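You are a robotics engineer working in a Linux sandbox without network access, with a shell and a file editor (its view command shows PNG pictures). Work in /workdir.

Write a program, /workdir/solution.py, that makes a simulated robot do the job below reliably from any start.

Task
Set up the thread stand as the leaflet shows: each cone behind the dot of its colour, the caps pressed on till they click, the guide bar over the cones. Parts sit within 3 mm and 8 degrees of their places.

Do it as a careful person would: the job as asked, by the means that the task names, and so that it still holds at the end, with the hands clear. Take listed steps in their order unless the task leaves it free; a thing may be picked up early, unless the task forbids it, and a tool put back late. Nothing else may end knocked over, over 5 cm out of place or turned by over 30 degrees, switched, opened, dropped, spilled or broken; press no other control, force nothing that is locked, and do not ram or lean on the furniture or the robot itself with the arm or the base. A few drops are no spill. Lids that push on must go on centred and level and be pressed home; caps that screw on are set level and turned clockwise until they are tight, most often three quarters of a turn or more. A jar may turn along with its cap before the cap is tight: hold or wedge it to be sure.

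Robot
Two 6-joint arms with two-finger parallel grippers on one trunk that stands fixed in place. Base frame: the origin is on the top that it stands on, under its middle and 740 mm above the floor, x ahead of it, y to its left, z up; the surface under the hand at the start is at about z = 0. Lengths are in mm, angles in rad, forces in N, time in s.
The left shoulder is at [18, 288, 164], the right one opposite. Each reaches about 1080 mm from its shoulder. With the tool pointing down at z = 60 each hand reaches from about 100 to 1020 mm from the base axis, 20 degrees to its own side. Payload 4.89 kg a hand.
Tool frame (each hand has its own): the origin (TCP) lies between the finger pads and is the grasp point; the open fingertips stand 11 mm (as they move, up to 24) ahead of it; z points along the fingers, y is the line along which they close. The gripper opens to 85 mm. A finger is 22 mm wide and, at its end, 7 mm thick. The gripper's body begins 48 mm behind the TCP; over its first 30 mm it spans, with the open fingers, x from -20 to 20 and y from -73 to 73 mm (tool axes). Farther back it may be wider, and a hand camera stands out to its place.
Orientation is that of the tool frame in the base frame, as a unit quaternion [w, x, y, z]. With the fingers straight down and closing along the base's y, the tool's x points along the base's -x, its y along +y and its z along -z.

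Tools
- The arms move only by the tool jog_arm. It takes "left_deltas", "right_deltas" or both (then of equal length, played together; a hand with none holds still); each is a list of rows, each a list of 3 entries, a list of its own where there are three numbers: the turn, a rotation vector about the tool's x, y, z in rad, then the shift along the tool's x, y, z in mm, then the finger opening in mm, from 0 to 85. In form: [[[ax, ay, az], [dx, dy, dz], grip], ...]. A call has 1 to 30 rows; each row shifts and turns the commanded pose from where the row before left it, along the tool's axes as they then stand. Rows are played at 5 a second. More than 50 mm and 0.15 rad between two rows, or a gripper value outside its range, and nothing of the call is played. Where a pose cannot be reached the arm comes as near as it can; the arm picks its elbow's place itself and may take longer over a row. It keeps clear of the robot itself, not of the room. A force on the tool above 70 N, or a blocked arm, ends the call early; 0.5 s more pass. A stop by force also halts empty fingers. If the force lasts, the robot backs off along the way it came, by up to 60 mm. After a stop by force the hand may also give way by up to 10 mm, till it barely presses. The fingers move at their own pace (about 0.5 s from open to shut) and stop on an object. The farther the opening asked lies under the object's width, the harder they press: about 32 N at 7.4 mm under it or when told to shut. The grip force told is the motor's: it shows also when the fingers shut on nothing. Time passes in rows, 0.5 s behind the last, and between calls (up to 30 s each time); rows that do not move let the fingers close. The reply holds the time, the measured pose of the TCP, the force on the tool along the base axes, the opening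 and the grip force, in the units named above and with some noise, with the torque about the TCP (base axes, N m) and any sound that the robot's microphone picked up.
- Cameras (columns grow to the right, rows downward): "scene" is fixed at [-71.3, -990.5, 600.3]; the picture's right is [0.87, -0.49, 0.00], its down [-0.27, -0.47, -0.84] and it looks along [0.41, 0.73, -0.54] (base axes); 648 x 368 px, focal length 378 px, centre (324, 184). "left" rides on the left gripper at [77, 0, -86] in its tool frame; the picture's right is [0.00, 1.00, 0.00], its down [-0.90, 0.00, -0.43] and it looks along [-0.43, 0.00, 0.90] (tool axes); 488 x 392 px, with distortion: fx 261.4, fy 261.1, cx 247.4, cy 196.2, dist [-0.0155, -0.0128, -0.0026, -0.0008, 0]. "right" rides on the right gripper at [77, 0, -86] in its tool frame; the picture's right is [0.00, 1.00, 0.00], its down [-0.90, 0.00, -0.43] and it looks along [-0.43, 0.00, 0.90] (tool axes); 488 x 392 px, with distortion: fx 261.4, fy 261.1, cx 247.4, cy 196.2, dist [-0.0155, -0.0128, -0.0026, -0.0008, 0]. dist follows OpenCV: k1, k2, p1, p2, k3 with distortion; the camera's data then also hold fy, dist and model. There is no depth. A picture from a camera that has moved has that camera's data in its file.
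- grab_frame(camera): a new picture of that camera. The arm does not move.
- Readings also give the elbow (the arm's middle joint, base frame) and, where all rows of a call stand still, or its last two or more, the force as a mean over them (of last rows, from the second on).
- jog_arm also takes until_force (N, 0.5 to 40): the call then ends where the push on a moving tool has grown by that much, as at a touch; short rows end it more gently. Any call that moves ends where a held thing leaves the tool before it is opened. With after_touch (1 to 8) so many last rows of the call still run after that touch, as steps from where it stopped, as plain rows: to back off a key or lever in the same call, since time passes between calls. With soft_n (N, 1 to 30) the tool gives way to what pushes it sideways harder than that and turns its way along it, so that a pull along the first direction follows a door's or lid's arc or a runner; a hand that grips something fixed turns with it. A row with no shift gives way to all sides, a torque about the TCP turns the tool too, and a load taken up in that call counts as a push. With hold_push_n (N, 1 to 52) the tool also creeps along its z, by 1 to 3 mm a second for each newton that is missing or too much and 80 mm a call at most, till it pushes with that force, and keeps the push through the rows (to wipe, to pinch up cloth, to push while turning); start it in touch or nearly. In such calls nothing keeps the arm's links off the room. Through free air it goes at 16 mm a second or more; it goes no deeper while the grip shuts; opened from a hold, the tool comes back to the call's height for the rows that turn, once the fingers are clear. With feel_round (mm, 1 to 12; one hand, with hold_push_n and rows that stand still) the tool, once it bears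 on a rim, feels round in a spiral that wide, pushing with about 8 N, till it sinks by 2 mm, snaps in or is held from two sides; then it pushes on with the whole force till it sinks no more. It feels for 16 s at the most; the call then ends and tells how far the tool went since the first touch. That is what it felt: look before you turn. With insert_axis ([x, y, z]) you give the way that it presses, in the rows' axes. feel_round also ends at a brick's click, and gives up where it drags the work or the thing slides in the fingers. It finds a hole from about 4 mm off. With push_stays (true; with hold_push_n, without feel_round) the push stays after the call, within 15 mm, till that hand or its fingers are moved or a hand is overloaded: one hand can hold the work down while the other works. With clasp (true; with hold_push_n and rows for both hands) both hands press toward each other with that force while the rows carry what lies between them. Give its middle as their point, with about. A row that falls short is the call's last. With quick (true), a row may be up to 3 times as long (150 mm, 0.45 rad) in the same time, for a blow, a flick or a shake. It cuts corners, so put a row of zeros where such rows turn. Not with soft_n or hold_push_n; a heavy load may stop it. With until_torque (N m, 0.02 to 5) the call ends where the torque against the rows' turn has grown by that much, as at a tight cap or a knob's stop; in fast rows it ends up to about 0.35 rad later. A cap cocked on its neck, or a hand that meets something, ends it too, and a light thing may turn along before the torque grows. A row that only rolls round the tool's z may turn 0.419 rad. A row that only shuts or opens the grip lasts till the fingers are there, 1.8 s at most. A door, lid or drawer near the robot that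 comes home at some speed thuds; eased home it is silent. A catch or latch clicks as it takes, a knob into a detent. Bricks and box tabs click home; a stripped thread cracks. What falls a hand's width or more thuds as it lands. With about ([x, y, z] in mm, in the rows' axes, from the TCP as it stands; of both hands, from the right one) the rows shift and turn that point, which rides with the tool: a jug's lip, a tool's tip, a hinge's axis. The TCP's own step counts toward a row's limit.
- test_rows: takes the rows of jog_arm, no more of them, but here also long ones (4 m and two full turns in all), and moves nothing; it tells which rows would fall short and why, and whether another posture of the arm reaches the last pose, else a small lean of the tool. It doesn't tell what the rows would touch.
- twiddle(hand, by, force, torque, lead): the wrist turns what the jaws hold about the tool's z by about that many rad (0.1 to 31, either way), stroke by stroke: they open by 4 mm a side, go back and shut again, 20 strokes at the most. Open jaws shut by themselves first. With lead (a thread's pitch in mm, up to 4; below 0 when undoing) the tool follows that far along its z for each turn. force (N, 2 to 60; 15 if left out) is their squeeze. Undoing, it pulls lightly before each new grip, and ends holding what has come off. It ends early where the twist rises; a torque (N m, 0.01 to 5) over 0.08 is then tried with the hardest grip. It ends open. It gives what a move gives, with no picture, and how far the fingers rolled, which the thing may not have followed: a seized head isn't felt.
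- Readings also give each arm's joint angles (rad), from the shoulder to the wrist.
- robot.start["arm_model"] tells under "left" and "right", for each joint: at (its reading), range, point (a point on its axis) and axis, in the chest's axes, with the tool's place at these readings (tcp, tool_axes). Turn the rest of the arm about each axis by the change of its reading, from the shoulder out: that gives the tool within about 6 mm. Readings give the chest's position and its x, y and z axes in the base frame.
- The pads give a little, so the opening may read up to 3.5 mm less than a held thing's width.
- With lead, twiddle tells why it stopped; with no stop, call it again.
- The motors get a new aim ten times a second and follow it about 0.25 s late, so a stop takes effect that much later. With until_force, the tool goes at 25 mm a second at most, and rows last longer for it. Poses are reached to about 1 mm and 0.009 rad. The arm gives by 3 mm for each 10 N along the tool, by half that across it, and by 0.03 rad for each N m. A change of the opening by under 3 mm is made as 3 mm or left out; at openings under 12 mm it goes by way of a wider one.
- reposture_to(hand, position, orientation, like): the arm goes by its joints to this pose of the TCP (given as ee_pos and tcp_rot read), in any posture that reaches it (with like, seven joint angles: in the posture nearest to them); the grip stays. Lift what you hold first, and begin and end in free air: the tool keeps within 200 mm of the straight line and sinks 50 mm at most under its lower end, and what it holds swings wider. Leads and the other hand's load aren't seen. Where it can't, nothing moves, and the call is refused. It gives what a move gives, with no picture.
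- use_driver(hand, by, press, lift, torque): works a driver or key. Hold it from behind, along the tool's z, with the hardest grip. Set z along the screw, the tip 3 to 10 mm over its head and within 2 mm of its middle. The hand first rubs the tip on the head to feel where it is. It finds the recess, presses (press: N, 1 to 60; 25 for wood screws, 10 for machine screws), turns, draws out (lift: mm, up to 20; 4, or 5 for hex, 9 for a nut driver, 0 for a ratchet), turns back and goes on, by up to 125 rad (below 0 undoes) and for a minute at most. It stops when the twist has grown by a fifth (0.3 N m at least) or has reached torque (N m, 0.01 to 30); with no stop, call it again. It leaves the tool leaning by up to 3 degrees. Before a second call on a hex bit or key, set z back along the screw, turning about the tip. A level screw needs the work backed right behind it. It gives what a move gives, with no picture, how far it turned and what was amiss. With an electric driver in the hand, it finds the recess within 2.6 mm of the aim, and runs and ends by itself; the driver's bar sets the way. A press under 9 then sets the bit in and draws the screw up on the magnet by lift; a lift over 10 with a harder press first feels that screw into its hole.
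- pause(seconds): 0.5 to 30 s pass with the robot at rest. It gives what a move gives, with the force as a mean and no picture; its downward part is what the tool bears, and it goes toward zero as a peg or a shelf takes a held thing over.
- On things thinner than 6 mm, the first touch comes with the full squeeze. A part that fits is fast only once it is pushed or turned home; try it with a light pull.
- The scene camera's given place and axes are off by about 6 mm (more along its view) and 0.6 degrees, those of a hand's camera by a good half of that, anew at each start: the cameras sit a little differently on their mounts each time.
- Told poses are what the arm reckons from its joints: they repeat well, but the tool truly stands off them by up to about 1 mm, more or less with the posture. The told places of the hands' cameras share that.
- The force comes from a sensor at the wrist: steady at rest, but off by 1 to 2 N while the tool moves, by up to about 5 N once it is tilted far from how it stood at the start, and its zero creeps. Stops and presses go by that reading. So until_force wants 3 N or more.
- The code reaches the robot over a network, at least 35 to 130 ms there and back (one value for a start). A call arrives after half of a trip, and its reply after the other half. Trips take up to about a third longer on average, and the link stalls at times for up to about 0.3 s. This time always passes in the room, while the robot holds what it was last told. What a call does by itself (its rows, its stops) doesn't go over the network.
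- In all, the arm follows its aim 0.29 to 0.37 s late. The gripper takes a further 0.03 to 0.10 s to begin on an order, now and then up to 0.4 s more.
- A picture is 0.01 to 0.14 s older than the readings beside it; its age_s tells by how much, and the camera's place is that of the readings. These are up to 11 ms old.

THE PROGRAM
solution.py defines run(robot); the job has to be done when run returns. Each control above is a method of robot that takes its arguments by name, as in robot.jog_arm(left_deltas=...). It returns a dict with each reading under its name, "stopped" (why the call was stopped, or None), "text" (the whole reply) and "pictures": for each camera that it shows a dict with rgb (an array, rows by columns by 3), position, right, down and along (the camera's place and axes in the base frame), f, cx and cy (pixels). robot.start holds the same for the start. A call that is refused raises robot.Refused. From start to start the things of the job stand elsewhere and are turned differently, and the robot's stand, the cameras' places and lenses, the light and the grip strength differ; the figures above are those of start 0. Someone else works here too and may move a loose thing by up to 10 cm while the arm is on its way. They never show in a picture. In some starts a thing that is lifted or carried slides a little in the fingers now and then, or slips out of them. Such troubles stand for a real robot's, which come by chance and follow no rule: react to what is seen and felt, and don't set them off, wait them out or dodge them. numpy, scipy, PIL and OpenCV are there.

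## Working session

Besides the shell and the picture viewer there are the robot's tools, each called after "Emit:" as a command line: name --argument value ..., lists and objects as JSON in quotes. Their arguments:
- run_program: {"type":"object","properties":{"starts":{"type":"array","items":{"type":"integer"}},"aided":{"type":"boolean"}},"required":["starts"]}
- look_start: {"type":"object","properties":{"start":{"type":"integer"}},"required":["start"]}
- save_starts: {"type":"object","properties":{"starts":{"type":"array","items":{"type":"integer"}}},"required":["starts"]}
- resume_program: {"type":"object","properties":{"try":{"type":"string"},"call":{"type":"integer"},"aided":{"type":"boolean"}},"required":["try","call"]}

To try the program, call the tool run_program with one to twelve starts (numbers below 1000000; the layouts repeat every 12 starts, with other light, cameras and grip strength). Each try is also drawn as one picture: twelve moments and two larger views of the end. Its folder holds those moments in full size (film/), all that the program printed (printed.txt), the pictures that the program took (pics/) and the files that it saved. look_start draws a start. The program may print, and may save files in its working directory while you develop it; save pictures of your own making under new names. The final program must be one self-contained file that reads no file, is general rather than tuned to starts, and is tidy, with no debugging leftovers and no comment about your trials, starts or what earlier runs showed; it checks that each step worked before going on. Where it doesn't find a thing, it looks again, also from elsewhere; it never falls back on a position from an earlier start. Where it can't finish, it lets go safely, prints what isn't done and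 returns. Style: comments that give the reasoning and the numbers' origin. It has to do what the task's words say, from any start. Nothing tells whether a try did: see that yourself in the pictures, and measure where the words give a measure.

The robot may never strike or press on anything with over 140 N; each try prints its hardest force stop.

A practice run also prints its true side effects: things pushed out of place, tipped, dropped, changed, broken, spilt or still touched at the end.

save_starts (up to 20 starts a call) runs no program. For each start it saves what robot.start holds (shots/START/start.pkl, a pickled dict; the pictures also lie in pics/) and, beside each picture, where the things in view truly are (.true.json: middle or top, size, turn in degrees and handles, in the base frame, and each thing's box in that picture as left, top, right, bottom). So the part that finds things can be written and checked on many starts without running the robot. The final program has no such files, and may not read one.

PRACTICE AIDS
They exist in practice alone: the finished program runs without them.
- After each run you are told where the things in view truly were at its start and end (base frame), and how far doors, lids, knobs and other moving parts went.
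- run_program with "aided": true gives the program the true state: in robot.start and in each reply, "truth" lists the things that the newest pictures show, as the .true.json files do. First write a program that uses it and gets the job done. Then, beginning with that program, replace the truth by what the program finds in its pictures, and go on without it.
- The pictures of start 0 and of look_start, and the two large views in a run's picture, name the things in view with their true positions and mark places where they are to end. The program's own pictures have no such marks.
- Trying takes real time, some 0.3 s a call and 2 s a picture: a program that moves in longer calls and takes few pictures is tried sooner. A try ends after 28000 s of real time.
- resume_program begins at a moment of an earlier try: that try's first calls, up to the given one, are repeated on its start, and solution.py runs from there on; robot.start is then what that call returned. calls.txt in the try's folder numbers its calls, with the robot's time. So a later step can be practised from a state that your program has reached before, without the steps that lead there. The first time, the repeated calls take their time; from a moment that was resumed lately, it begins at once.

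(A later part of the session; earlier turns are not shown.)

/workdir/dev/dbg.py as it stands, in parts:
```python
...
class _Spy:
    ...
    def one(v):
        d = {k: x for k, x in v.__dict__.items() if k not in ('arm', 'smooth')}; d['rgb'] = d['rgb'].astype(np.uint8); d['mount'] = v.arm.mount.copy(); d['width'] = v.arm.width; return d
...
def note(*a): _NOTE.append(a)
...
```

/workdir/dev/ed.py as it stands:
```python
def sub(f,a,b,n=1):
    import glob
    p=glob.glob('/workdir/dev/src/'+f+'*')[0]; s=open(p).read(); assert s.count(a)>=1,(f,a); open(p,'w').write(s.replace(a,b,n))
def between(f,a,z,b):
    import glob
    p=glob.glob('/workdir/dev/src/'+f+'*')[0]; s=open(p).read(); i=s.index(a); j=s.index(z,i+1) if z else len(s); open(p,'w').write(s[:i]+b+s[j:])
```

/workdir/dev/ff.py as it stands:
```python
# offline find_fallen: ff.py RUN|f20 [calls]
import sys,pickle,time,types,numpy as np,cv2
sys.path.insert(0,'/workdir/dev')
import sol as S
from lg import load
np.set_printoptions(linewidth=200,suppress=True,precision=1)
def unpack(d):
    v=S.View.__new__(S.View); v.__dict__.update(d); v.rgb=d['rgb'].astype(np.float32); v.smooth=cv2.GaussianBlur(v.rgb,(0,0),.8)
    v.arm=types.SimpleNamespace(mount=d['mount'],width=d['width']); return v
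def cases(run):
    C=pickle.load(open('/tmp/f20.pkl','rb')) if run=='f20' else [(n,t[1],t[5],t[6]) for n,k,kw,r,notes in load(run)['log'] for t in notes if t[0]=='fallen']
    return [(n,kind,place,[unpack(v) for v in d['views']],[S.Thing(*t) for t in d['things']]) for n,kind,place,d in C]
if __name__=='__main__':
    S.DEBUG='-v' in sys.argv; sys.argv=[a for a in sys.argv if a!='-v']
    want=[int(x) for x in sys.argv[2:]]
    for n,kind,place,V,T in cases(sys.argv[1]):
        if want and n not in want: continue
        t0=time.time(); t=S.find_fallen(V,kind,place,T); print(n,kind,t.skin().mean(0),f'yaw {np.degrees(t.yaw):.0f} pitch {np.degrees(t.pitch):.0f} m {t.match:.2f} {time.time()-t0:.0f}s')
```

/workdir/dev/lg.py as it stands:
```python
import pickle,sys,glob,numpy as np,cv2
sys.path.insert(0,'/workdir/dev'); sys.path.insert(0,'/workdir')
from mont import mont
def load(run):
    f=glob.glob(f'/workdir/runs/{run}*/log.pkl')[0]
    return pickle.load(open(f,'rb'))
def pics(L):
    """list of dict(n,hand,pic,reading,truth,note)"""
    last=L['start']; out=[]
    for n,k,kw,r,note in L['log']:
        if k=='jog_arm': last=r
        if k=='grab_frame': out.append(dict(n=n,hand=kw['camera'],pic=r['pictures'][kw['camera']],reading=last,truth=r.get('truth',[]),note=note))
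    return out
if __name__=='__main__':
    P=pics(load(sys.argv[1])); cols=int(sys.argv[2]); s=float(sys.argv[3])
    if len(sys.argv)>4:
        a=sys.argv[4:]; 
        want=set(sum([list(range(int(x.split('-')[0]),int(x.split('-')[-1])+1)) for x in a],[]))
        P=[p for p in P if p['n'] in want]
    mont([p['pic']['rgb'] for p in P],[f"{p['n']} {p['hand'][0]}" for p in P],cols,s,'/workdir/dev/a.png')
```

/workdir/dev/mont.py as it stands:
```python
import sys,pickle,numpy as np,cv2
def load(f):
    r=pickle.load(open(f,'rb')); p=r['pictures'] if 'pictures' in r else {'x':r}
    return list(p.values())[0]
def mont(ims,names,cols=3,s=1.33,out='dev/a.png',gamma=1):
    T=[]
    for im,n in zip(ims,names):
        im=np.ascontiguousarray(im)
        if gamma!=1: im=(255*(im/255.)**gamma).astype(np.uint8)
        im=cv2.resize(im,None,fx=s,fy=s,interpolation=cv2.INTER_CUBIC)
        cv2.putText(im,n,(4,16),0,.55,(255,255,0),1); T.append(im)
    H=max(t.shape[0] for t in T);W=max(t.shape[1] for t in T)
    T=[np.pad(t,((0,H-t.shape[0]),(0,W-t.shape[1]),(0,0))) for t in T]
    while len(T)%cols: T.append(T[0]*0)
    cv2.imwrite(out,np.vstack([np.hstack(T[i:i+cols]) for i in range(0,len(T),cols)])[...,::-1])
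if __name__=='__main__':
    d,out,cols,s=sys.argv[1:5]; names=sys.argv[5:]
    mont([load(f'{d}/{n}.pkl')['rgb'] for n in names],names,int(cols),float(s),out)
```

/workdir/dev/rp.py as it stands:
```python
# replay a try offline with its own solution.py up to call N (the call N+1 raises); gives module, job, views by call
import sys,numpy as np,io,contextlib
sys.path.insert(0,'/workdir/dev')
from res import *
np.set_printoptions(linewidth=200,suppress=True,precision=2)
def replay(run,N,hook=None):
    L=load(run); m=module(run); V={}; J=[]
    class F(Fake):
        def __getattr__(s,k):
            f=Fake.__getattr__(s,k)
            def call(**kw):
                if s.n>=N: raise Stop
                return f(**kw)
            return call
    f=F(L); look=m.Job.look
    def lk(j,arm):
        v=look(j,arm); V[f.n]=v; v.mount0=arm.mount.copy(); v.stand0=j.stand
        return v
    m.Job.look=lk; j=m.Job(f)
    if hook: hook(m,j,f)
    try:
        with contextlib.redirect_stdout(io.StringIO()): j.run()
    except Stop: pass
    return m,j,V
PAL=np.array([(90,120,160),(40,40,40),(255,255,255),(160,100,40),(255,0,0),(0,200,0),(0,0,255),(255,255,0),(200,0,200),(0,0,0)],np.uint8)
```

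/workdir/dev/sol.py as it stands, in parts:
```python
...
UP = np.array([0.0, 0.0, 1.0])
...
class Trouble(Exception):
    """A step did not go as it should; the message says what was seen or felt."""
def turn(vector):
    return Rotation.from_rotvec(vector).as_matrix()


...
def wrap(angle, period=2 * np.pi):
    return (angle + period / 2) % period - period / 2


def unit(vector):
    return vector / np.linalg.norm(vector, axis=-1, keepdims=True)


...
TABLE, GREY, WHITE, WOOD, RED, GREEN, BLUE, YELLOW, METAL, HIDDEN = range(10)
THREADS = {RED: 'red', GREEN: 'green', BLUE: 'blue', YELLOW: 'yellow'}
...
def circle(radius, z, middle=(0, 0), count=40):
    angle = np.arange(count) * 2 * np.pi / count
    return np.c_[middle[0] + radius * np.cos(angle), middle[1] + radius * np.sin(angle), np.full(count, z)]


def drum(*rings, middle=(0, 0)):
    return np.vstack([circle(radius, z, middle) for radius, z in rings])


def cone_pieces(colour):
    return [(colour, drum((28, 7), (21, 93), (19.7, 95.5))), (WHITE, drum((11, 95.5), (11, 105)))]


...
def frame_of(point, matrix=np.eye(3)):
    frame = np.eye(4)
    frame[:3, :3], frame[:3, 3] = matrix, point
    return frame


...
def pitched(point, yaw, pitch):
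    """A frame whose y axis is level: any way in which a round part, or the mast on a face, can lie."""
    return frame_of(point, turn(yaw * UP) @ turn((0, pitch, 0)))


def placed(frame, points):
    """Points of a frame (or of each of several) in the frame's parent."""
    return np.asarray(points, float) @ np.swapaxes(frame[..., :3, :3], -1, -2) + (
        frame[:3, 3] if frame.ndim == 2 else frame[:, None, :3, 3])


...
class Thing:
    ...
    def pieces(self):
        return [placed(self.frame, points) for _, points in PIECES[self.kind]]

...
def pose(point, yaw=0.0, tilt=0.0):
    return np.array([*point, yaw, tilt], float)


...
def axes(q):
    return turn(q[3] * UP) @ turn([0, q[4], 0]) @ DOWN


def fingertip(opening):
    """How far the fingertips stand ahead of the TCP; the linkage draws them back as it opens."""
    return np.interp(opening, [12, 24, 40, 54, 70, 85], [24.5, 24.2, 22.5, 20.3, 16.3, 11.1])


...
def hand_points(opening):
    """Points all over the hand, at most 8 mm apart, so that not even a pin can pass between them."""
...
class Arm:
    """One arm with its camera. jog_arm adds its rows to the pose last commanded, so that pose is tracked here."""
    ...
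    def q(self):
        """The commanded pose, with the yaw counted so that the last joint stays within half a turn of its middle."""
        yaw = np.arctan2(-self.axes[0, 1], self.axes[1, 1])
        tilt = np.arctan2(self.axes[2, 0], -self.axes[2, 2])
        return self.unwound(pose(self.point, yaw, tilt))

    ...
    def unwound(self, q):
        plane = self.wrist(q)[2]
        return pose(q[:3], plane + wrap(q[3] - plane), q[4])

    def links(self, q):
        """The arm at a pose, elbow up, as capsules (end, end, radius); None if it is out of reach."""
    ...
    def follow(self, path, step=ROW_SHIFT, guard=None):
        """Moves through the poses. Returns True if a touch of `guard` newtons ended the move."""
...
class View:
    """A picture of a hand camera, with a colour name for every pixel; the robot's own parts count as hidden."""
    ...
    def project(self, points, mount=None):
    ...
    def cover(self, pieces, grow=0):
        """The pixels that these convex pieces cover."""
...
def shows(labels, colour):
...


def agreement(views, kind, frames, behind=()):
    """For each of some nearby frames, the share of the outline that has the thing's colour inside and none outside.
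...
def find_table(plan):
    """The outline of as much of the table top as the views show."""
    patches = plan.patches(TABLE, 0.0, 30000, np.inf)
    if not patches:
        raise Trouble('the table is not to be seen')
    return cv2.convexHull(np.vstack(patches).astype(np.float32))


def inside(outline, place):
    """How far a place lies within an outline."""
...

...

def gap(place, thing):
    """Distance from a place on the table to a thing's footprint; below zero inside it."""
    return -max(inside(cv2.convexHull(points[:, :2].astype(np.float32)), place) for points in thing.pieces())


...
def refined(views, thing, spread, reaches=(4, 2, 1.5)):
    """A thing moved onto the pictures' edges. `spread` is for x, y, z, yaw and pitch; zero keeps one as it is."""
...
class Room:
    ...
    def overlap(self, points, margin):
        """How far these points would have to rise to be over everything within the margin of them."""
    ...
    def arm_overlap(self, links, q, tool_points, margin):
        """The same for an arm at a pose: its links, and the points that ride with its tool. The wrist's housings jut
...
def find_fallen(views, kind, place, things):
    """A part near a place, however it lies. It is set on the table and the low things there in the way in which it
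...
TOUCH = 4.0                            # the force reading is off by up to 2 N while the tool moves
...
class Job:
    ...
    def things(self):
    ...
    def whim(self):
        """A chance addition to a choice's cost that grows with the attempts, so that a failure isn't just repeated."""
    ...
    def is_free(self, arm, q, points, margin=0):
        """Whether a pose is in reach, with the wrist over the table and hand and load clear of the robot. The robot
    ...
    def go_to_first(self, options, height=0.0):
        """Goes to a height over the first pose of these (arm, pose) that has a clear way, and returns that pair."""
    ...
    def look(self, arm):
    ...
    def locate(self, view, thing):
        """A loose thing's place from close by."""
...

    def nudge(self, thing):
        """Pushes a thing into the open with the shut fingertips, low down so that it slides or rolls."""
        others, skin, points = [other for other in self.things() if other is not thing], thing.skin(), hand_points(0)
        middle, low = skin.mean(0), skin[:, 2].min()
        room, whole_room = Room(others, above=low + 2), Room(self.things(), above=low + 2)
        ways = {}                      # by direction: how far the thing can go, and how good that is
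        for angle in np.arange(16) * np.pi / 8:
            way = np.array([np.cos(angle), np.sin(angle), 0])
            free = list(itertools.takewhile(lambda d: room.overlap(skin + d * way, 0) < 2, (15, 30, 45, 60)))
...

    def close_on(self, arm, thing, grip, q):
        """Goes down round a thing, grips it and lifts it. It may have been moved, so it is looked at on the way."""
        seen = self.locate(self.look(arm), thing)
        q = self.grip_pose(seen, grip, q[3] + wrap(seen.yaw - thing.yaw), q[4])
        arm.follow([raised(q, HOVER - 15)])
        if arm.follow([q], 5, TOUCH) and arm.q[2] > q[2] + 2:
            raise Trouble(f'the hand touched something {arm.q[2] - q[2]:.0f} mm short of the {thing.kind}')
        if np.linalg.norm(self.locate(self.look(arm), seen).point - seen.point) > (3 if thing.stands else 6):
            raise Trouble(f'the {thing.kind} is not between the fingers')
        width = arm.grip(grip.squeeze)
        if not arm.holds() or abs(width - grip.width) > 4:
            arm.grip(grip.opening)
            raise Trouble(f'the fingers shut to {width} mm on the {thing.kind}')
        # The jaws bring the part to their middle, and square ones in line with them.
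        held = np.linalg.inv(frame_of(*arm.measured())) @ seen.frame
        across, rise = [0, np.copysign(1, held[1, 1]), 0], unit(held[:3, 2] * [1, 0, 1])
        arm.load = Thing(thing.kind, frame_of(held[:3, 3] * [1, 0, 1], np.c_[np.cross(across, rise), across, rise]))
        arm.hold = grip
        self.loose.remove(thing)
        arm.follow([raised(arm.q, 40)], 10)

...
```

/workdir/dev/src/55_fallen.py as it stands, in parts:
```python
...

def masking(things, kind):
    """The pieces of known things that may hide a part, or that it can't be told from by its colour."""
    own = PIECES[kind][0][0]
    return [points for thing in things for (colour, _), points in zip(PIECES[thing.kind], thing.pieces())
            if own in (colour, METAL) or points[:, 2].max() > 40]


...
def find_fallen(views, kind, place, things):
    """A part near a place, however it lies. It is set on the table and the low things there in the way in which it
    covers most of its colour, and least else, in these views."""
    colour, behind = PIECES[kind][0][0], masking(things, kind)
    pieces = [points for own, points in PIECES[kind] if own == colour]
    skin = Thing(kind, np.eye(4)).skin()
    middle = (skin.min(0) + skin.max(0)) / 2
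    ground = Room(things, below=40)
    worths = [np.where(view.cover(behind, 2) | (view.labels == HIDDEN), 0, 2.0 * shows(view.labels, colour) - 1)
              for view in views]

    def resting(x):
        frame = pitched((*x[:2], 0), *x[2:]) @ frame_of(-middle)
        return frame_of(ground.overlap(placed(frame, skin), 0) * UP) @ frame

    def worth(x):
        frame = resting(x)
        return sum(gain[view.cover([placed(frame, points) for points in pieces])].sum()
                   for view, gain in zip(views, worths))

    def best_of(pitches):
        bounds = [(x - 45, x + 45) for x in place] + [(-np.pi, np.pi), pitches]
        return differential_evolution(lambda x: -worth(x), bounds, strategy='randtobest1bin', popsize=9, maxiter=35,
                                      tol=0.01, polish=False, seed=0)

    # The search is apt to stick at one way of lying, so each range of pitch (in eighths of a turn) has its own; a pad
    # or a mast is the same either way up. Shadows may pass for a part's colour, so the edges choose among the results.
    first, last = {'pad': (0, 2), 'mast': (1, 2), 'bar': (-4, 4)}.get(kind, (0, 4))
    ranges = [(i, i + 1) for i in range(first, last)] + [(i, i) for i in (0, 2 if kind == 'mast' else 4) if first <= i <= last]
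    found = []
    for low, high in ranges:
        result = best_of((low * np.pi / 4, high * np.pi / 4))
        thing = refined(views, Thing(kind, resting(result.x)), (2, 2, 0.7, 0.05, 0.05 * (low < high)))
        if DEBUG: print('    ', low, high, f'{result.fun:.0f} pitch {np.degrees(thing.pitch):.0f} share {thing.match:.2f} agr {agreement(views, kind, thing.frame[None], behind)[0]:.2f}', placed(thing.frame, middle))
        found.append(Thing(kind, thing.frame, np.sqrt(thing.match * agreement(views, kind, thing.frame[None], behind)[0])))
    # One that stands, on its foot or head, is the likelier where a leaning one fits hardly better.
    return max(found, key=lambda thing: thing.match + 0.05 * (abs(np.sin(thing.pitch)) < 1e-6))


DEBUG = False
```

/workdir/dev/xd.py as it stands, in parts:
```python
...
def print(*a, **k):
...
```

```bash
cd /workdir/dev; python fv.py 029 2>&1 | cut -c1-900
```

```text
== 029_start48
85 pad dropped t: (141 z23 p-0 m0.93)
176 pad dropped t: (228 z22 p-0 m0.91)
268 pad dropped t: (322 z7 p-0 m0.86)
462 pad dropped t: (514 z16 p27 m0.79) (526 z38 p-0 m0.00 ERR 29,-46,30 tilt 0) (539 z8 p180 m0.11 ERR -111,-352,0 tilt 0) (551 z24 p-0 m0.00 ERR 14,-62,16 tilt 0) taken down -0.7/-0.7 (618 z8 p-0 m0.95)
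658 holder dropped t: (711 z18 p103 m0.76) taken down 0.2/2.0 (777 z19 p105 m0.88) taken down 1.1/1.3 (848 z24 p-0 m0.98)
886 holder dropped t: (938 z17 p102 m0.76) taken down 0.4/-1.4 (1004 z17 p103 m0.79) taken down -0.8/-0.9
1099 holder dropped t: (1153 z23 p180 m0.13 ERR 87,2,-28 tilt 0) (1165 z18 p103 m0.77) taken down 1.1/1.5 (1255 z24 p-0 m0.98) (1267 z8 p-0 m0.94 ERR -10,-671,0 tilt 0)
1399 holder dropped t: (1457 z17 p103 m0.86) taken down -0.0/1.8 (1535 z18 p105 m0.88) taken down -0.7/-0.7
1627 blue dropped t: (1680 z25 p95 m0.76) taken down 1.1/1.3 (1743 z49 p-0 m0.62 ERR 0,0,-4 tilt 0) (1752 z49 p-0 m0.64)
1792 red dropped h: (1847 z83 p180 m0.27 ERR 0,1,-43 tilt 0) (1859 z80 p56 m0.26 ERR -4,30,-46 tilt 0) (1871 z83 p180 m0.27 ERR 0,1,-43 tilt 0) 1871[no red is to be seen] (1921 z83 p180 m0.27 ERR 0,2,-43 tilt 0) (1933 z83 p180 m0.22 ERR 4,34,-43 tilt 0) (1945 z83 p180 m0.26 ERR 0,1,-43 tilt 0) 1945[no red is to be seen] (1995 z86 p170 m0.32 ERR 3,-1,-40 tilt 0) (2007 z62 p135 m0.30 ERR 12,23,-64 tilt 0) (2019 z83 p180 m0.28 ERR 0,2,-43 tilt 0) 2019[no red is to be seen] (2069 z85 p170 m0.32 ERR 2,-2,-41 tilt 0) (2081 z63 p134 m0.32 ERR 14,23,-63 tilt 0) (2093 z83 p180 m0.27 ERR 0,1,-43 tilt 0) 2093[no red is to be seen] (2143 z77 p-0 m0.25 ERR 3,-3,-49 tilt 0) (2155 z61 p136 m0.28 ERR 12,23,-65 tilt 0) (2167 z83 p180 m0.27 ERR 1,1,-43 tilt 0) 2167[no red is to be seen] (2217 z83 p180 m0.29 ERR 1,2,-43 tilt 0) (2229 z77 p-0 m0.27 ERR 5,-4,-49 tilt 0) 2229[no red is to be seen] (2279 z83 p
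== 029_start53
87 pad dropped t: (139 z23 p-0 m0.93)
179 pad dropped t: (231 z12 p7 m0.64) (243 z32 p-19 m0.31 ERR -2,-7,19 tilt 0) (255 z28 p-10 m0.38 ERR -3,-20,15 tilt 0) (269 z10 p-172 m0.32 ERR 1,43,-3 tilt 0) (281 z30 p-0 m0.00 ERR 96,6,17 tilt 0) 287[the pad is not where it was] (336 z12 p6 m0.67) (348 z29 p-14 m0.32 ERR -2,-15,16 tilt 0) (360 z11 p-171 m0.38 ERR 0,-26,-2 tilt 0) (374 z28 p-12 m0.35 ERR -3,32,15 tilt 0) (386 z53 p-44 m0.07 ERR 95,-5,40 tilt 0) 392[the pad is not where it was] (441 z13 p7 m0.69) (453 z14 p180 m0.13 ERR 74,3,1 tilt 0) (465 z17 p180 m0.29 ERR -2,-27,4 tilt 0) (479 z27 p-10 m0.33 ERR -2,34,14 tilt 0) (491 z52 p-48 m0.07 ERR 96,-2,39 tilt 0)
538 pad dropped h: (590 z22 p-0 m0.89) (602 z13 p-0 m0.74) 607 nudge -27,-27 610[no grip on the pad clears its neighbours] (659 z22 p-0 m0.90) 664 nudge -16,16 667[no grip on the pad clears its neighbours] (716 z22 p-0 m0.88) 722 nudge 63,-26 725[no grip on the pad clears its neighbours] (775 z22 p-0 m0.91) 777 nudge -16,16 780[no grip on the pad clears its neighbours] (829 z22 p-0 m0.89) 840 nudge 16,16 843[no grip on the pad clears its neighbours] (892 z22 p-0 m0.89) 894 nudge -9,-21 897[no grip on the pad clears its neighbours] (946 z22 p-0 m0.90) 946[no grip on the pad clears its neighbours] (995 z22 p-0 m0.91) 995[no grip on the pad clears its neighbours] (1044 z22 p-0 m0.90) 1044[no grip on the pad clears its neighbours]
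== 029_start54
191 pad dropped t: (243 z23 p-0 m0.92)
281 pad dropped t: (332 z21 p38 m0.82)
343 pad out of the fingers: (394 z21 p38 m0.86) taken down -0.5/-0.5
502 pad dropped h: (554 z23 p-0 m0.89)
615 pad dropped t: (674 z10 p12 m0.91) taken down 0.2/0.2
897 holder dropped t: (950 z18 p103 m0.73) taken down 1.1/1.4 (1018 z25 p-0 m0.96)
1054 holder dropped t: (1108 z24 p-0 m0.97)
1144 holder dropped t: (1195 z24 p-0 m0.96)
1321 holder dropped t: (1372 z25 p-0 m0.96)
1410 blue dropped t: (1464 z25 p94 m0.78) (1476 z8 p-0 m0.89 ERR -4,-85,0 tilt 0) taken down 0.4/2.0 (1544 z25 p95 m0.82) taken down 1.1/1.1
1632 red dropped h:
1686 green dropped t: (1737 z47 p-0 m0.48 ERR 0,0,-6 tilt 0) (1748 z51 p11 m0.47 ERR -6,-1,-2 tilt 0) 1767[the green stops -4 mm over its seat] down -0.0/-0.0
1849 yellow dropped h:
2005 cap dropped h: (2057 z8 p-0 m0.91 ERR -44,284,0 tilt 0) 2066[the cap is not where it was] (2116 z8 p-0 m0.90 ERR -43,284,0 tilt 0)
2265 cap dropped h: (2325 z23 p15 m0.75 ERR -2,0,12 tilt 165) 2331[the cap is not between the fingers] (2382 z13 p171 m0.73) taken down -0.8/-2.8 (2456 z13 p121 m0.73) taken down 0.3/-1.8 (2522 z14 p125 m0.78) 2528[the cap is not where it was] (2579 z14 p126 m0.76) 2585[the cap is not where it was] (2636 z14 p125 m0.82) 2642[the cap is not where it was] (2693 z14 p125 m0.81) 2699[the cap is not between the fingers] (2750 z14 p125 m0.81) 2756[the cap is not where it was] (2807 z15 p124 m0.81) 2813[the cap is not where it was]
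```

```bash
cd /workdir/dev; cat sh.py | head -40; cat > /tmp/v1.py <<'E'
import sys; sys.path.insert(0,'/workdir/dev')
from ff import *
from mont import mont
ims=[];lab=[]
for n,kind,place,V,T in cases('029_start48'):
    if n==1680:
        t=S.find_fallen(V,kind,place,T)
        for v in V:
            im=v.rgb.astype(np.uint8).copy(); c=v.project(S.placed(t.frame,(0,0,30))).astype(int)
            x0,y0=max(0,c[0]-70),max(0,c[1]-60); s=4
            cr=cv2.resize(im[y0:y0+120,x0:x0+140],None,fx=s,fy=s,interpolation=cv2.INTER_CUBIC)
            for p in v.project(S.placed(t.frame,np.vstack([S.circle(20,0),S.circle(28,7)]))): cv2.circle(cr,tuple(((p-(x0,y0)+.5)*s).astype(int)),1,(255,0,0),-1)
            cr=cv2.copyMakeBorder(cr,0,480-cr.shape[0],0,560-cr.shape[1],0); ims.append(cr); lab.append('')
mont(ims,lab,2,1,'/workdir/dev/a.png')
E
python /tmp/v1.py
```

```text
# sh.py RUN calls... : the fits of the fallen parts drawn into their views
from ff import *
from mont import mont
from off import draw
ims=[]; want=[int(x) for x in sys.argv[2:]]
for n,k,kw,r,notes in load(sys.argv[1])['log']:
    for t in notes:
        if t[0]=='fallen' and n in want:
            for d in t[6]['views']:
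                v=unpack(d); th=S.Thing(t[1],t[2]); im=draw(v,[th],2); u=v.project(th.skin().mean(0))*2
                x,y=np.clip(u.astype(int)-170,0,[976-340,784-340]); ims.append(im[y:y+340,x:x+340])
mont(ims,['']*len(ims),4,1,'/workdir/dev/a.png')
```

View /workdir/dev/a.png

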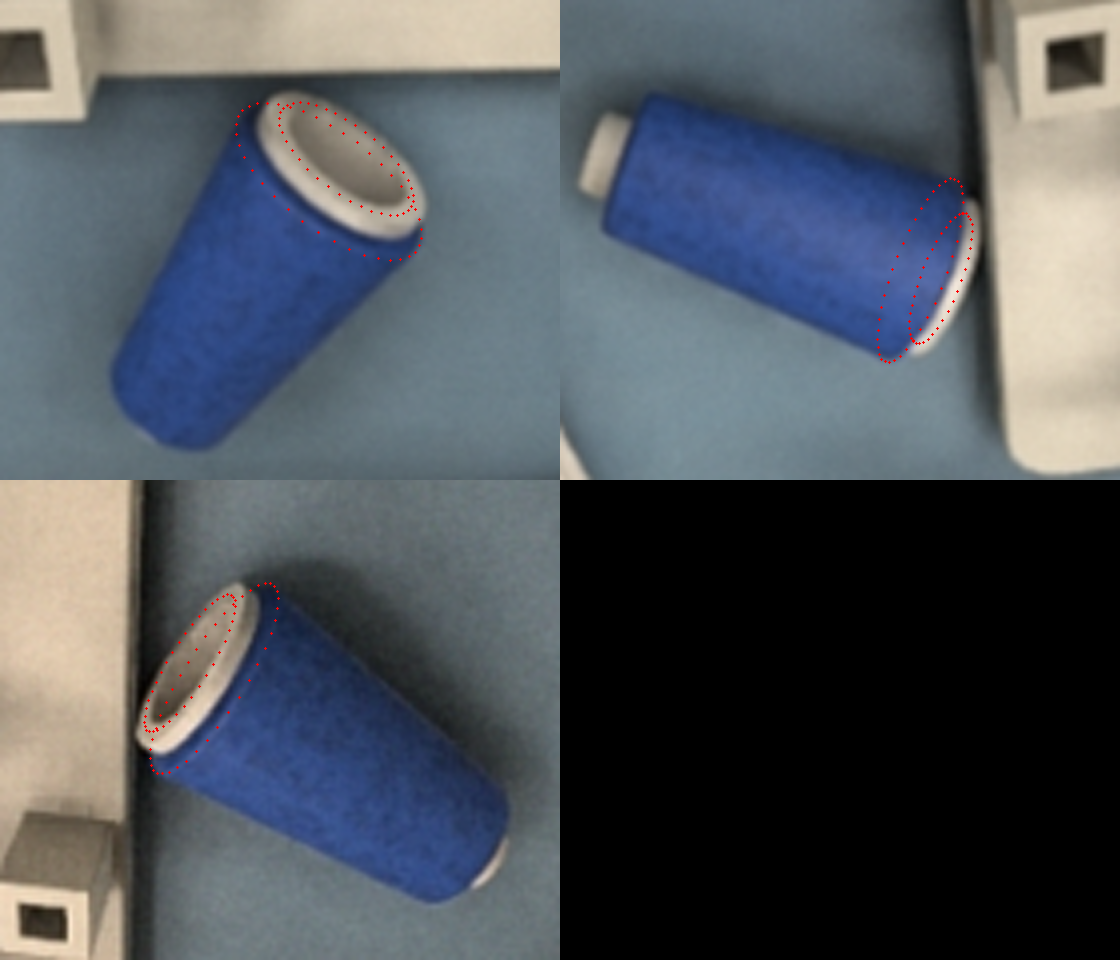

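```bash
cd /workdir/dev; cat > /tmp/v2.py <<'E'
import sys; sys.path.insert(0,'/workdir/dev')
from lg import *
from mont import mont
ims=[];lab=[]
for run,ns in (('029_start53',(287,392)),('029_start54',(2066,2331,2528,2585,2699,2756))):
    L=load(run); P=pics(L)
    for n in ns:
        p=[p for p in P if p['n']<=n][-1]
        notes=[t for m,k,kw,r,nt in L['log'] if n-6<m<=n for t in nt if t[0]=='locate']
        print(n,p['n'],[(t[2][:3,3].round(1).tolist(),round(t[3],2)) for t in notes])
        ims.append(p['pic']['rgb']); lab.append(str(p['n']))
mont(ims,lab,4,0.8,'/workdir/dev/a.png')
E
python /tmp/v2.py
```

```text
287 286 [([244.1, 26.7, 7.4], np.float64(0.71)), ([243.5, 26.7, 7.1], np.float64(0.34))]
392 391 [([243.4, 27.6, 7.9], np.float64(0.81)), ([242.8, 26.6, 7.6], np.float64(0.35))]
2066 2065 [([243.8, -73.6, 0.4], np.float64(0.72)), ([246.8, -65.2, 0.5], np.float64(0.35))]
2331 2330 [([253.5, -145.5, 15.3], np.float64(0.59)), ([258.5, -145.4, 15.4], np.float64(0.37))]
2528 2527 [([208.0, -169.3, 18.9], np.float64(0.63)), ([214.9, -176.8, 18.8], np.float64(0.22))]
2585 2584 [([208.1, -168.6, 19.0], np.float64(0.66)), ([215.3, -176.7, 18.9], np.float64(0.23))]
2699 2698 [([208.3, -169.0, 19.0], np.float64(0.65)), ([215.7, -176.1, 19.0], np.float64(0.32))]
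2756 2755 [([207.0, -168.4, 18.9], np.float64(0.63)), ([214.1, -176.2, 18.8], np.float64(0.22))]
```

View /workdir/dev/a.png

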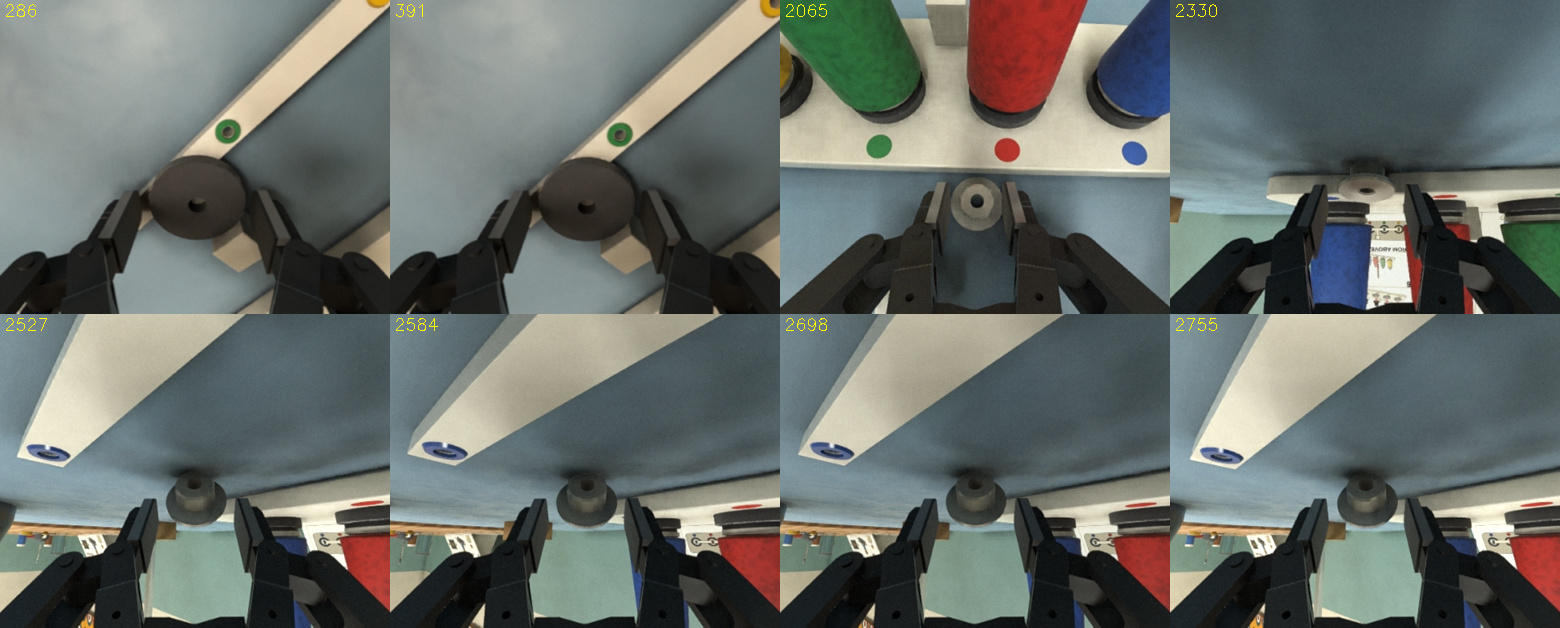

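```bash
cd /workdir/dev; cat > /tmp/e2.py <<'E'
import sys; sys.path.insert(0,'/workdir/dev')
from rp import *
import inspect
run=sys.argv[1]; R=[]
def hook(m,j,f):
    loc=m.Job.locate; st={'k':0}
    co=m.Job.close_on
    def co2(j,*a):
        st['k']=0; return co(j,*a)
    def loc2(j,view,thing):
        if thing.kind!='block':
            st['k']+=1
            if st['k']==2:
                pos=m.refined([view],thing,(1,1,0.4,0,0),reaches=(2,1.5)).match
                neg=[m.refined([view],m.Thing(thing.kind,m.frame_of((d*np.cos(a),d*np.sin(a),0))@thing.frame),(1,1,0.4,0,0),reaches=(2,1.5)).match for d in (6,12,30) for a in (0,1.6,3.1,4.7)]
                R.append(f'{thing.kind[:3]}{"" if thing.stands else "*"} {pos:.2f}/{max(neg):.2f}')
        return loc(j,view,thing)
    m.Job.locate=loc2; m.Job.close_on=co2
    L=load(run); F={n:t for n,k,kw,r,notes in L['log'] for t in notes if t[0]=='fallen'}; it=iter([t for n,k,kw,r,notes in L['log'] for t in notes if t[0]=='fallen'])
    m.find_fallen=lambda views,kind,place,things:(lambda t:m.Thing(t[1],t[2],t[4]))(next(it))
try: replay(run,9999,hook)
except Exception as e: print('ended',repr(e)[:100])
print(run,'; '.join(R))
E
cat res.py | head -50; (timeout 560 python /tmp/e2.py 026_start52 > /tmp/o1 2>&1 &) ; timeout 560 python /tmp/e2.py 029_start54; cat /tmp/o1
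```

```text
# res.py RUN STEP : replays a try offline up to the start of step STEP (0..17), writes dev/xr.py, prints the call to resume from
import sys,pickle,glob,importlib.util,base64,io,contextlib
sys.path.insert(0,'/workdir/dev')
from lg import load
FIRST=[]
class Stop(BaseException): pass
class Fake:
    class Refused(Exception): pass
    def __init__(s,L): s.start=L['start']; s.log=L['log']; s.n=0
    def __getattr__(s,k):
        def call(**kw):
            n,kk,_,r,_=s.log[s.n]
            if kk!=k: print('replay diverges at',n,kk,k); raise Stop
            s.n+=1; return r
        return call
def module(run):
    f=glob.glob(f'/workdir/runs/{run}*/solution.py')[0]
    sp=importlib.util.spec_from_file_location('old',f); m=importlib.util.module_from_spec(sp); sys.modules['old']=m; sp.loader.exec_module(m); return m
def snap(j):
    T=lambda t: t and (t.kind,t.frame.tolist())
    return dict(places=FIRST,arms=[(a.mount.tolist(),a.table_tint.tolist(),float(a.table_light)) for a in j.arms],active=j.arms.index(j.active),
        stand=T(j.stand),leaflet=T(j.leaflet),colours=[int(c) for c in j.colours],loose=[T(t) for t in j.loose],fitted=[((k[0],tuple(map(float,k[1]))),T(t)) for k,t in j.fitted.items()])
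XR='''
_S = %r
def _ready(j, *a):
    T = lambda t: t and Thing(t[0], np.array(t[1]))
    for a, (m, t, l) in zip(j.arms, _S['arms']): a.mount, a.table_tint, a.table_light = np.array(m), np.array(t, np.float32), l
    j.active = j.arms[_S['active']]; j.stand = T(_S['stand']); j.leaflet = T(_S['leaflet']); j.colours = _S['colours']
    j.loose = [T(t) for t in _S['loose']]; j.fitted = {k: T(t) for k, t in _S['fitted']}
    j.table = cv2.convexHull(np.float32([(0, -650), (700, -650), (700, 550), (0, 550)]))
Job.get_ready = _ready
_fit = Job.fit
class _End(BaseException): pass
def _fit2(j, kind, place):
    if len(j.fitted) >= %d: raise Trouble('end of test')
    if (kind, place) not in j.fitted: _fit(j, kind, place)
Job.fit = _fit2
'''
if __name__=='__main__':
    run,step=sys.argv[1],int(sys.argv[2]); end=int(sys.argv[3]) if len(sys.argv)>3 else 18
    L=load(run); m=module(run); F=Fake(L); fit=m.Job.fit
    def hook(j,*a):
        if not FIRST: FIRST.extend(t.point.tolist() for t in j.loose)
        if len(j.fitted)==step:
            open('/workdir/dev/xr.py','w').write(XR%(snap(j),end))
            n=F.n
            while L['log'][n-1][1]!='jog_arm': n-=1
            print('resume at call',n); raise Stop
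        return fit(j,*a)
    m.Job.fit=hook
029_start54 pad 0.86/0.32; pad 0.93/0.26; pad 0.88/0.35; pad* 0.88/0.39; pad* 0.87/0.42; pad 0.80/0.36; pad 0.82/0.32
026_start52 pad 0.90/0.21; pad 0.90/0.20; pad 0.84/0.40; pad 0.86/0.36; pad 0.77/0.27; hol 1.00/0.26; hol 0.99/0.35; hol 0.99/0.24; hol 1.00/0.30; blu 0.72/0.24; red 0.82/0.31; gre 0.75/0.31; yel 0.76/0.29; cap 0.84/0.48; cap 0.84/0.30; cap 0.80/0.35; cap 0.86/0.38; mas 0.66/0.57; bar 0.83/0.40
```

```bash
cd /workdir/dev; cat >> rp.py <<'E'
def harness_hook(run):
    """makes a replay of a drop-harness try take the same modes, and skips the slow search"""
    def hook(m,j,f):
        N=[t for n,k,kw,r,notes in load(run)['log'] for t in notes]
        modes=iter([t[2][-1] for t in N if t[0]=='trouble' and t[2].startswith('dropped')]); it=iter([t for t in N if t[0]=='fallen'])
        class R:
            def choice(s,x): return next(modes)
            def uniform(s,a,b): return (a+b)/2
        m._rng=R(); m.find_fallen=lambda views,kind,place,things:(lambda t:m.Thing(t[1],t[2],t[4]))(next(it))
    return hook
E
sed -i 's/^    L=load(run); F=.*$/    harness_hook(run)(m,j,f)/; /m.find_fallen=lambda/d' /tmp/e2.py
(timeout 560 python /tmp/e2.py 029_start53 > /tmp/o1 2>&1 &) ; timeout 560 python /tmp/e2.py 029_start54; cat /tmp/o1
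```

```text
029_start54 pad 0.86/0.32; pad 0.93/0.26; pad 0.88/0.35; pad* 0.88/0.39; pad* 0.87/0.42; pad 0.80/0.36; pad 0.82/0.32
029_start53 pad 0.62/0.26; pad 0.70/0.19; pad 0.85/0.22; pad 0.44/0.22; pad 0.53/0.24; pad 0.61/0.23; pad 0.90/0.23
```

```bash
cd /workdir/dev; ./build.sh; cat > vw.py <<'E'
# views of a try, rebuilt from its log with the present code (needs one 'fallen' note per camera for the mounts)
import sys,types; sys.path.insert(0,'/workdir/dev')
from lg import *
import sol as S
S.note=lambda *a:None
np.set_printoptions(linewidth=200,suppress=True,precision=2)
def views(run):
    L=load(run); P=pics(L); arms={h:S.Arm(types.SimpleNamespace(start=L['start']),h) for h in('left','right')}
    for n,k,kw,r,notes in L['log']:
        for t in notes:
            if t[0]=='fallen':
                for d in t[6]['views']:
                    p=min(P,key=lambda p:np.linalg.norm(np.array(p['pic']['position'])-d['told_point'])); arms[p['hand']].mount=d['mount']
    def get(n):
        p=[p for p in P if p['n']<=n][-1]; a=arms[p['hand']]
        if a.table_tint is None:
            f=[q for q in P if q['hand']==p['hand']][0]; a.reply=f['reading']; S.View(a,f['pic'],[])
        a.reply=p['reading']; return S.View(a,p['pic'],[])
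    return L,P,get
E
cat > /tmp/e3.py <<'E'
import sys; sys.path.insert(0,'/workdir/dev')
from vw import *
for run in sys.argv[1:]:
    L,P,get=views(run); loc=[(n,t) for n,k,kw,r,notes in L['log'] for t in notes if t[0]=='locate']; R=[]
    for (n0,a),(n1,b) in zip(loc,loc[1:]):
        if a[1]==b[1]!='block' and 2<=n1-n0<=4 and n0>800:
            v0,v1=get(n0-1),get(n1-1); th=S.Thing(a[1],a[2]); th=S.refined([v0],th,(2,2,0.4,0 if th.stands else 0.03,0))
            pos=S.refined([v1],th,(1,1,0.4,0,0),reaches=(2,1.5)).match
            neg=[S.refined([v1],S.Thing(th.kind,S.frame_of((d*np.cos(x),d*np.sin(x),0))@th.frame),(1,1,0.4,0,0),reaches=(2,1.5)).match for d in (8,12,30) for x in (0,1.6,3.1,4.7)]
            R.append(f'{n1} {th.kind[:3]}{"" if th.stands else "*"} c{b[3]:.2f} {pos:.2f}/{max(neg):.2f}')
    print(run,'; '.join(R))
E
python /tmp/e3.py 029_start54 029_start48
```

```text
029_start54 866 pad c0.96 0.85/0.32; 889 hol c0.93 0.95/0.33; 957 hol* c0.53 0.96/0.31; 1024 hol c0.91 0.97/0.31; 1046 hol c0.91 0.97/0.31; 1114 hol c0.93 0.97/0.30; 1136 hol c0.73 0.96/0.31; 1291 hol c0.92 0.99/0.28; 1313 hol c0.95 0.96/0.32; 1378 hol c0.87 0.99/0.34; 1402 blu c0.91 0.77/0.34; 1487 blu* c0.90 0.62/0.41; 1550 blu* c0.61 0.71/0.34; 1601 blu c0.89 0.73/0.28; 1624 red c0.91 0.75/0.29; 1678 gre c0.90 0.76/0.33; 1754 gre c0.69 0.35/0.36; 1816 gre c0.90 0.70/0.37; 1841 yel c0.91 0.77/0.30; 1997 cap c0.81 0.84/0.33; 2066 cap c0.35 0.96/0.30; 2125 cap c0.44 0.82/0.33; 2257 cap c0.67 0.79/0.36; 2331 cap* c0.37 0.43/0.44; 2393 cap* c0.44 0.43/0.32; 2462 cap* c0.91 0.48/0.32; 2528 cap* c0.22 0.41/0.32; 2585 cap* c0.23 0.49/0.31; 2642 cap* c0.21 0.43/0.32; 2699 cap* c0.33 0.46/0.42; 2756 cap* c0.23 0.43/0.35; 2813 cap* c0.29 0.44/0.35
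029_start48 856 hol c0.92 0.99/0.35; 878 hol c0.95 0.99/0.31; 946 hol* c0.80 0.69/0.27; 1013 hol* c0.73 0.84/0.34; 1069 hol c0.95 0.99/0.27; 1091 hol c0.71 1.00/0.34; 1198 hol* c0.68 0.96/0.42; 1369 hol c0.87 0.99/0.35; 1391 hol c0.89 0.96/0.29; 1469 hol* c0.72 0.84/0.30; 1541 hol* c0.59 0.70/0.34; 1597 hol c0.91 0.95/0.32; 1619 blu c0.92 0.69/0.30; 1687 blu* c0.91 0.77/0.29; 1758 blu c0.78 0.48/0.28; 1784 red c0.92 0.68/0.35
```

```bash
cd /workdir/dev; cat ed.py; cat > /tmp/p.py <<'E'
import sys; sys.path.insert(0,'/workdir/dev')
from ed import *
sub('05',"""    return [(colour, drum((28, 7), (21, 93), (19.7, 95.5))), (WHITE, drum((11, 95.5), (11, 105)))]""",
"""    return [(colour, drum((28, 7), (21, 93), (19.7, 95.5))), (WHITE, drum((11, 95.5), (11, 105))),
            (WHITE, drum((23, 0), (23, 7)))]""")
between('55',"    ground = Room(things, below=40)\n","def masking","") if 0 else None
s=open('/workdir/dev/src/55_fallen.py').read()
a=s.index("    ground = Room(things, below=40)"); 
s=s[:a]+'''    worths = [np.where(view.cover(behind, 2) | (view.labels == HIDDEN), 0, 2.0 * shows(view.labels, colour) - 1)
              for view in views]

    def best_lie(low, high, ground):
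        def resting(x):
            frame = pitched((*x[:2], 0), *x[2:]) @ frame_of(-middle)
            return frame_of(ground.overlap(placed(frame, skin), 0) * UP) @ frame

        def cost(x):
            frame = resting(x)
            return -sum(worth[view.cover([placed(frame, points) for points in pieces])].sum()
                        for view, worth in zip(views, worths))

        bounds = [(x - 45, x + 45) for x in place] + [(-np.pi, np.pi), (low * np.pi / 4, high * np.pi / 4)]
        x = differential_evolution(cost, bounds, strategy='randtobest1bin', popsize=9, maxiter=35, tol=0.01,
                                   polish=False, seed=0).x
        thing = refined(views, Thing(kind, resting(x)), (2, 2, 0.7, 0.05, 0.05 * (low < high)))
        if DEBUG: print('    ', low, high, f'pitch {np.degrees(thing.pitch):.0f} share {thing.match:.2f} agr {agreement(views, kind, thing.frame[None], behind)[0]:.2f}', placed(thing.frame, middle))
        return Thing(kind, thing.frame, np.sqrt(thing.match * agreement(views, kind, thing.frame[None], behind)[0]))

    # The search is apt to stick at one way of lying, so each range of pitch (in eighths of a turn) has its own; a pad
    # or a mast is the same either way up. Shadows may pass for a part's colour, so the edges choose among the results.
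    first, last = {'pad': (0, 2), 'mast': (1, 2), 'bar': (-4, 4)}.get(kind, (0, 4))
    ranges = [(i, i + 1) for i in range(first, last)]
    ranges += [(i, i) for i in (0, 2 if kind == 'mast' else 4) if first <= i <= last]
    ground = Room(things, below=40)
    found = [best_lie(low, high, ground) for low, high in ranges]
    if colour in THREADS:              # a cone that falls over a pin may hang on the holder's top
        found.append(best_lie(0, 0, Room(things, below=80)))
    # One that stands, on its foot or head, is the likelier where a leaning one fits hardly better.
    return max(found, key=lambda thing: thing.match + 0.05 * (abs(np.sin(thing.pitch)) < 1e-6))


DEBUG = False

'''
open('/workdir/dev/src/55_fallen.py','w').write(s)
sub('60',"""        if np.linalg.norm(self.locate(self.look(arm), seen).point - seen.point) > (3 if thing.stands else 6):
            raise Trouble(f'the {thing.kind} is not between the fingers')
""","""        # In the hand's shadow colours may mislead, so edges will do as well: a part 6 mm off fits under half of them.
        view = self.look(arm)
        if thing.stands and refined([view], seen, (1, 1, 0.4, 0, 0), reaches=(2, 1.5)).match < 0.6:
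            if np.linalg.norm(self.locate(view, seen).point - seen.point) > 3:
                raise Trouble(f'the {thing.kind} is not between the fingers')
""")
E
python /tmp/p.py; ./build.sh; (python ff.py 029_start54 1737 1748 -v > /tmp/o1 &); python ff.py 029_start48 1743 1847 1859 1921 -v | grep -v '^     [123] '; cat /tmp/o1
```

```text
def sub(f,a,b,n=1):
    import glob
    p=glob.glob('/workdir/dev/src/'+f+'*')[0]; s=open(p).read(); assert s.count(a)>=1,(f,a); open(p,'w').write(s.replace(a,b,n))
def between(f,a,z,b):
    import glob
    p=glob.glob('/workdir/dev/src/'+f+'*')[0]; s=open(p).read(); i=s.index(a); j=s.index(z,i+1) if z else len(s); open(p,'w').write(s[:i]+b+s[j:])
     0 1 pitch 0 share 0.71 agr 0.82 [510.  210.7  52.8]
     0 0 pitch -0 share 0.71 agr 0.82 [510.  210.7  52.6]
     4 4 pitch 180 share 0.14 agr 0.18 [505.8 213.1  52.5]
     0 0 pitch -0 share 0.71 agr 0.82 [510.  210.7  52.6]
1743 blue [510.  210.7  56.4] yaw 108 pitch -0 m 0.77 4s
     0 1 pitch 9 share 0.28 agr 0.28 [ 356.5 -203.3   87.2]
     0 0 pitch -0 share 0.30 agr 0.25 [ 359.9 -203.3   83.3]
     4 4 pitch 180 share 0.24 agr 0.32 [ 355.5 -200.3   84. ]
     0 0 pitch -0 share 0.74 agr 0.95 [ 355.8 -201.2  126.8]
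1847 red [ 355.8 -201.2  130.7] yaw -162 pitch -0 m 0.84 6s
     0 1 pitch 44 share 0.29 agr 0.18 [ 352.  -169.8   83.5]
     0 0 pitch -0 share 0.32 agr 0.17 [ 351.7 -165.9   83.8]
     4 4 pitch 180 share 0.27 agr 0.19 [ 360.  -168.    83.9]
     0 0 pitch -0 share 0.30 agr 0.17 [ 355.9 -166.4  126.4]
1859 red [ 351.7 -165.9   87.6] yaw 105 pitch -0 m 0.23 7s
     0 1 pitch 9 share 0.29 agr 0.27 [ 356.6 -202.9   87. ]
     0 0 pitch -0 share 0.30 agr 0.27 [ 358.2 -203.8   83.5]
     4 4 pitch 180 share 0.26 agr 0.31 [ 356.4 -199.1   83.3]
     0 0 pitch -0 share 0.74 agr 0.97 [ 355.8 -201.1  127. ]
1921 red [ 355.8 -201.1  130.8] yaw -109 pitch -0 m 0.85 5s
     0 1 pitch 0 share 0.66 agr 0.82 [436.2  39.9  53.4]
     1 2 pitch 46 share 0.27 agr 0.33 [433.8  53.2  53.5]
     2 3 pitch 134 share 0.29 agr 0.30 [435.   43.5  42.3]
     3 4 pitch 137 share 0.27 agr 0.29 [435.3  39.8  44.6]
     0 0 pitch -0 share 0.62 agr 0.80 [436.2  39.9  53.3]
     4 4 pitch 180 share 0.26 agr 0.30 [428.2  41.   51.6]
     0 0 pitch -0 share 0.62 agr 0.80 [436.2  39.9  53.3]
1737 green [436.2  39.9  57.1] yaw -96 pitch -0 m 0.71 4s
     0 1 pitch 11 share 0.40 agr 0.50 [428.2  38.3  54.3]
     1 2 pitch 45 share 0.34 agr 0.23 [428.1  50.7  53.6]
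     2 3 pitch 135 share 0.30 agr 0.22 [428.2  33.9  44.3]
     3 4 pitch -180 share 0.24 agr 0.24 [426.6  43.1  51.7]
     0 0 pitch -0 share 0.60 agr 0.73 [434.7  39.5  52.4]
     4 4 pitch 180 share 0.25 agr 0.24 [426.3  43.4  51.7]
     0 0 pitch -0 share 0.61 agr 0.72 [434.7  39.5  52.4]
1748 green [434.7  39.5  56.2] yaw -159 pitch -0 m 0.66 5s
```

```bash
cd /workdir/dev; cat > /tmp/p.py <<'E'
import sys; sys.path.insert(0,'/workdir/dev')
from ed import *
between('60',"    def nudge(self, thing):","    def close_on",'''    def pushes(self, thing):
        """Arms, poses behind a thing and shifts from there that push it into the open, the best first."""
        others, skin, points = [other for other in self.things() if other is not thing], thing.skin(), hand_points(0)
        middle, low = skin.mean(0), skin[:, 2].min()
        room, whole_room = Room(others, above=low + 2), Room(self.things(), above=low + 2)

        def openness(place):
            """The hand widens upward, so it needs more distance from a tall piece than from a low one."""
            return min(60, *(-inside(footprint(piece), place) - min(piece[:, 2].max() - low, 130) / 5
                             for piece in room.pieces))

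        options = []
        for bearing in self.stand.yaw + np.arange(16) * np.pi / 8:
            way = turn(bearing * UP)[:, 0]
            lengths = list(itertools.takewhile(
                lambda length: room.overlap(skin + length * way, 0) < 2
                and inside(self.table, middle + length * way) > min(100, inside(self.table, middle)), range(10, 70, 10)))
            behind = -((skin - middle) @ way)[np.abs(np.cross(skin - middle, way)[:, 2]) < 15].min(initial=-10)
            for arm, quarter, tilt, height in itertools.product(self.arms, range(4), (0, 0.4, -0.4, 0.8, -0.7), (3, 12)):
                q = pose(middle - (behind + 17) * way, bearing + quarter * np.pi / 2, tilt)
                q[:3] -= axes(q)[:, 2] * fingertip(0)
                q[2] = low + height - (points @ axes(q)[2]).min()

                def is_clear(length, room=room):
                    at = q + [*(length * way), 0, 0]
                    return self.is_free(arm, at, points, 8) and room.arm_overlap(arm.links(at), at, points, 3) < -1

                if lengths and height < np.ptp(skin[:, 2]) - 3 and is_clear(0, whole_room):
                    for length in itertools.takewhile(lambda length: is_clear(length + 8), lengths):
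                        cost = 5 * abs(tilt) + height + abs(wrap(q[3])) - openness(middle + length * way) - length / 8
                        options.append((cost + 10 * self.whim(), arm, arm.unwound(q), (length + 8) * way))
        return [option[1:] for option in sorted(options, key=lambda option: option[0])]

    def nudge(self, thing):
        """Pushes a thing into the open with the shut fingertips, low down so that it slides or rolls."""
        for arm in self.arms:
            arm.opening = 0.0
        for arm, q, shift in self.pushes(thing)[:60]:
            if self.go_to_first([(arm, q)], 20)[0]:
                note('nudge', thing.kind, q, shift)
                if not arm.follow([q], 5, TOUCH):
                    arm.follow([q + [*shift, 0, 0]], 5, 2 * TOUCH)
                    arm.follow([arm.q - [*(6 * unit(shift)), 0, 0]])
                self.last_held = (thing.skin().mean(0) + shift)[:2]
                return

''')
sub('30','''def gap(place, thing):
    """Distance from a place on the table to a thing's footprint; below zero inside it."""
    return -max(inside(cv2.convexHull(points[:, :2].astype(np.float32)), place) for points in thing.pieces())
''','''def footprint(points):
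    return cv2.convexHull(points[:, :2].astype(np.float32))


def gap(place, thing):
    """Distance from a place on the table to a thing's footprint; below zero inside it."""
    return -max(inside(footprint(points), place) for points in thing.pieces())
''')
sub('30',"return cv2.convexHull(np.vstack(patches).astype(np.float32))","return footprint(np.vstack(patches))")
E
python /tmp/p.py; ./build.sh; cat gp.py | head -30
```

```text
# gp.py RUN [calls]: grips that the planner has for the fallen parts found
from ff import *
L=load(sys.argv[1]); want=[int(x) for x in sys.argv[2:]]
class R: start=L['start']
for n,k,kw,r,notes in L['log']:
  for t in notes:
    if t[0]=='fallen' and t[4]>.45 and (not want or n in want):
        j=S.Job(R); T=[S.Thing(*u) for u in t[6]['things']]; j.stand=T[0]; j.loose=T[1:]; th=S.Thing(t[1],t[2]); j.active=j.arms[0]
        for g in ([S.GRIPS[th.kind]] if th.stands else S.FALLEN_GRIPS[th.kind]):
            t0=time.time(); o=j.grip_options(th,g,j.stand.point+[43,0,149]); print(n,th.kind,f'{th.pitch:.2f}',g.height,g.depth,len(o),o and (o[0][0].hand,np.round(o[0][1],1),round(S.wrap(o[0][1][3]-th.yaw,np.pi),2)),f'{time.time()-t0:.1f}s')
```

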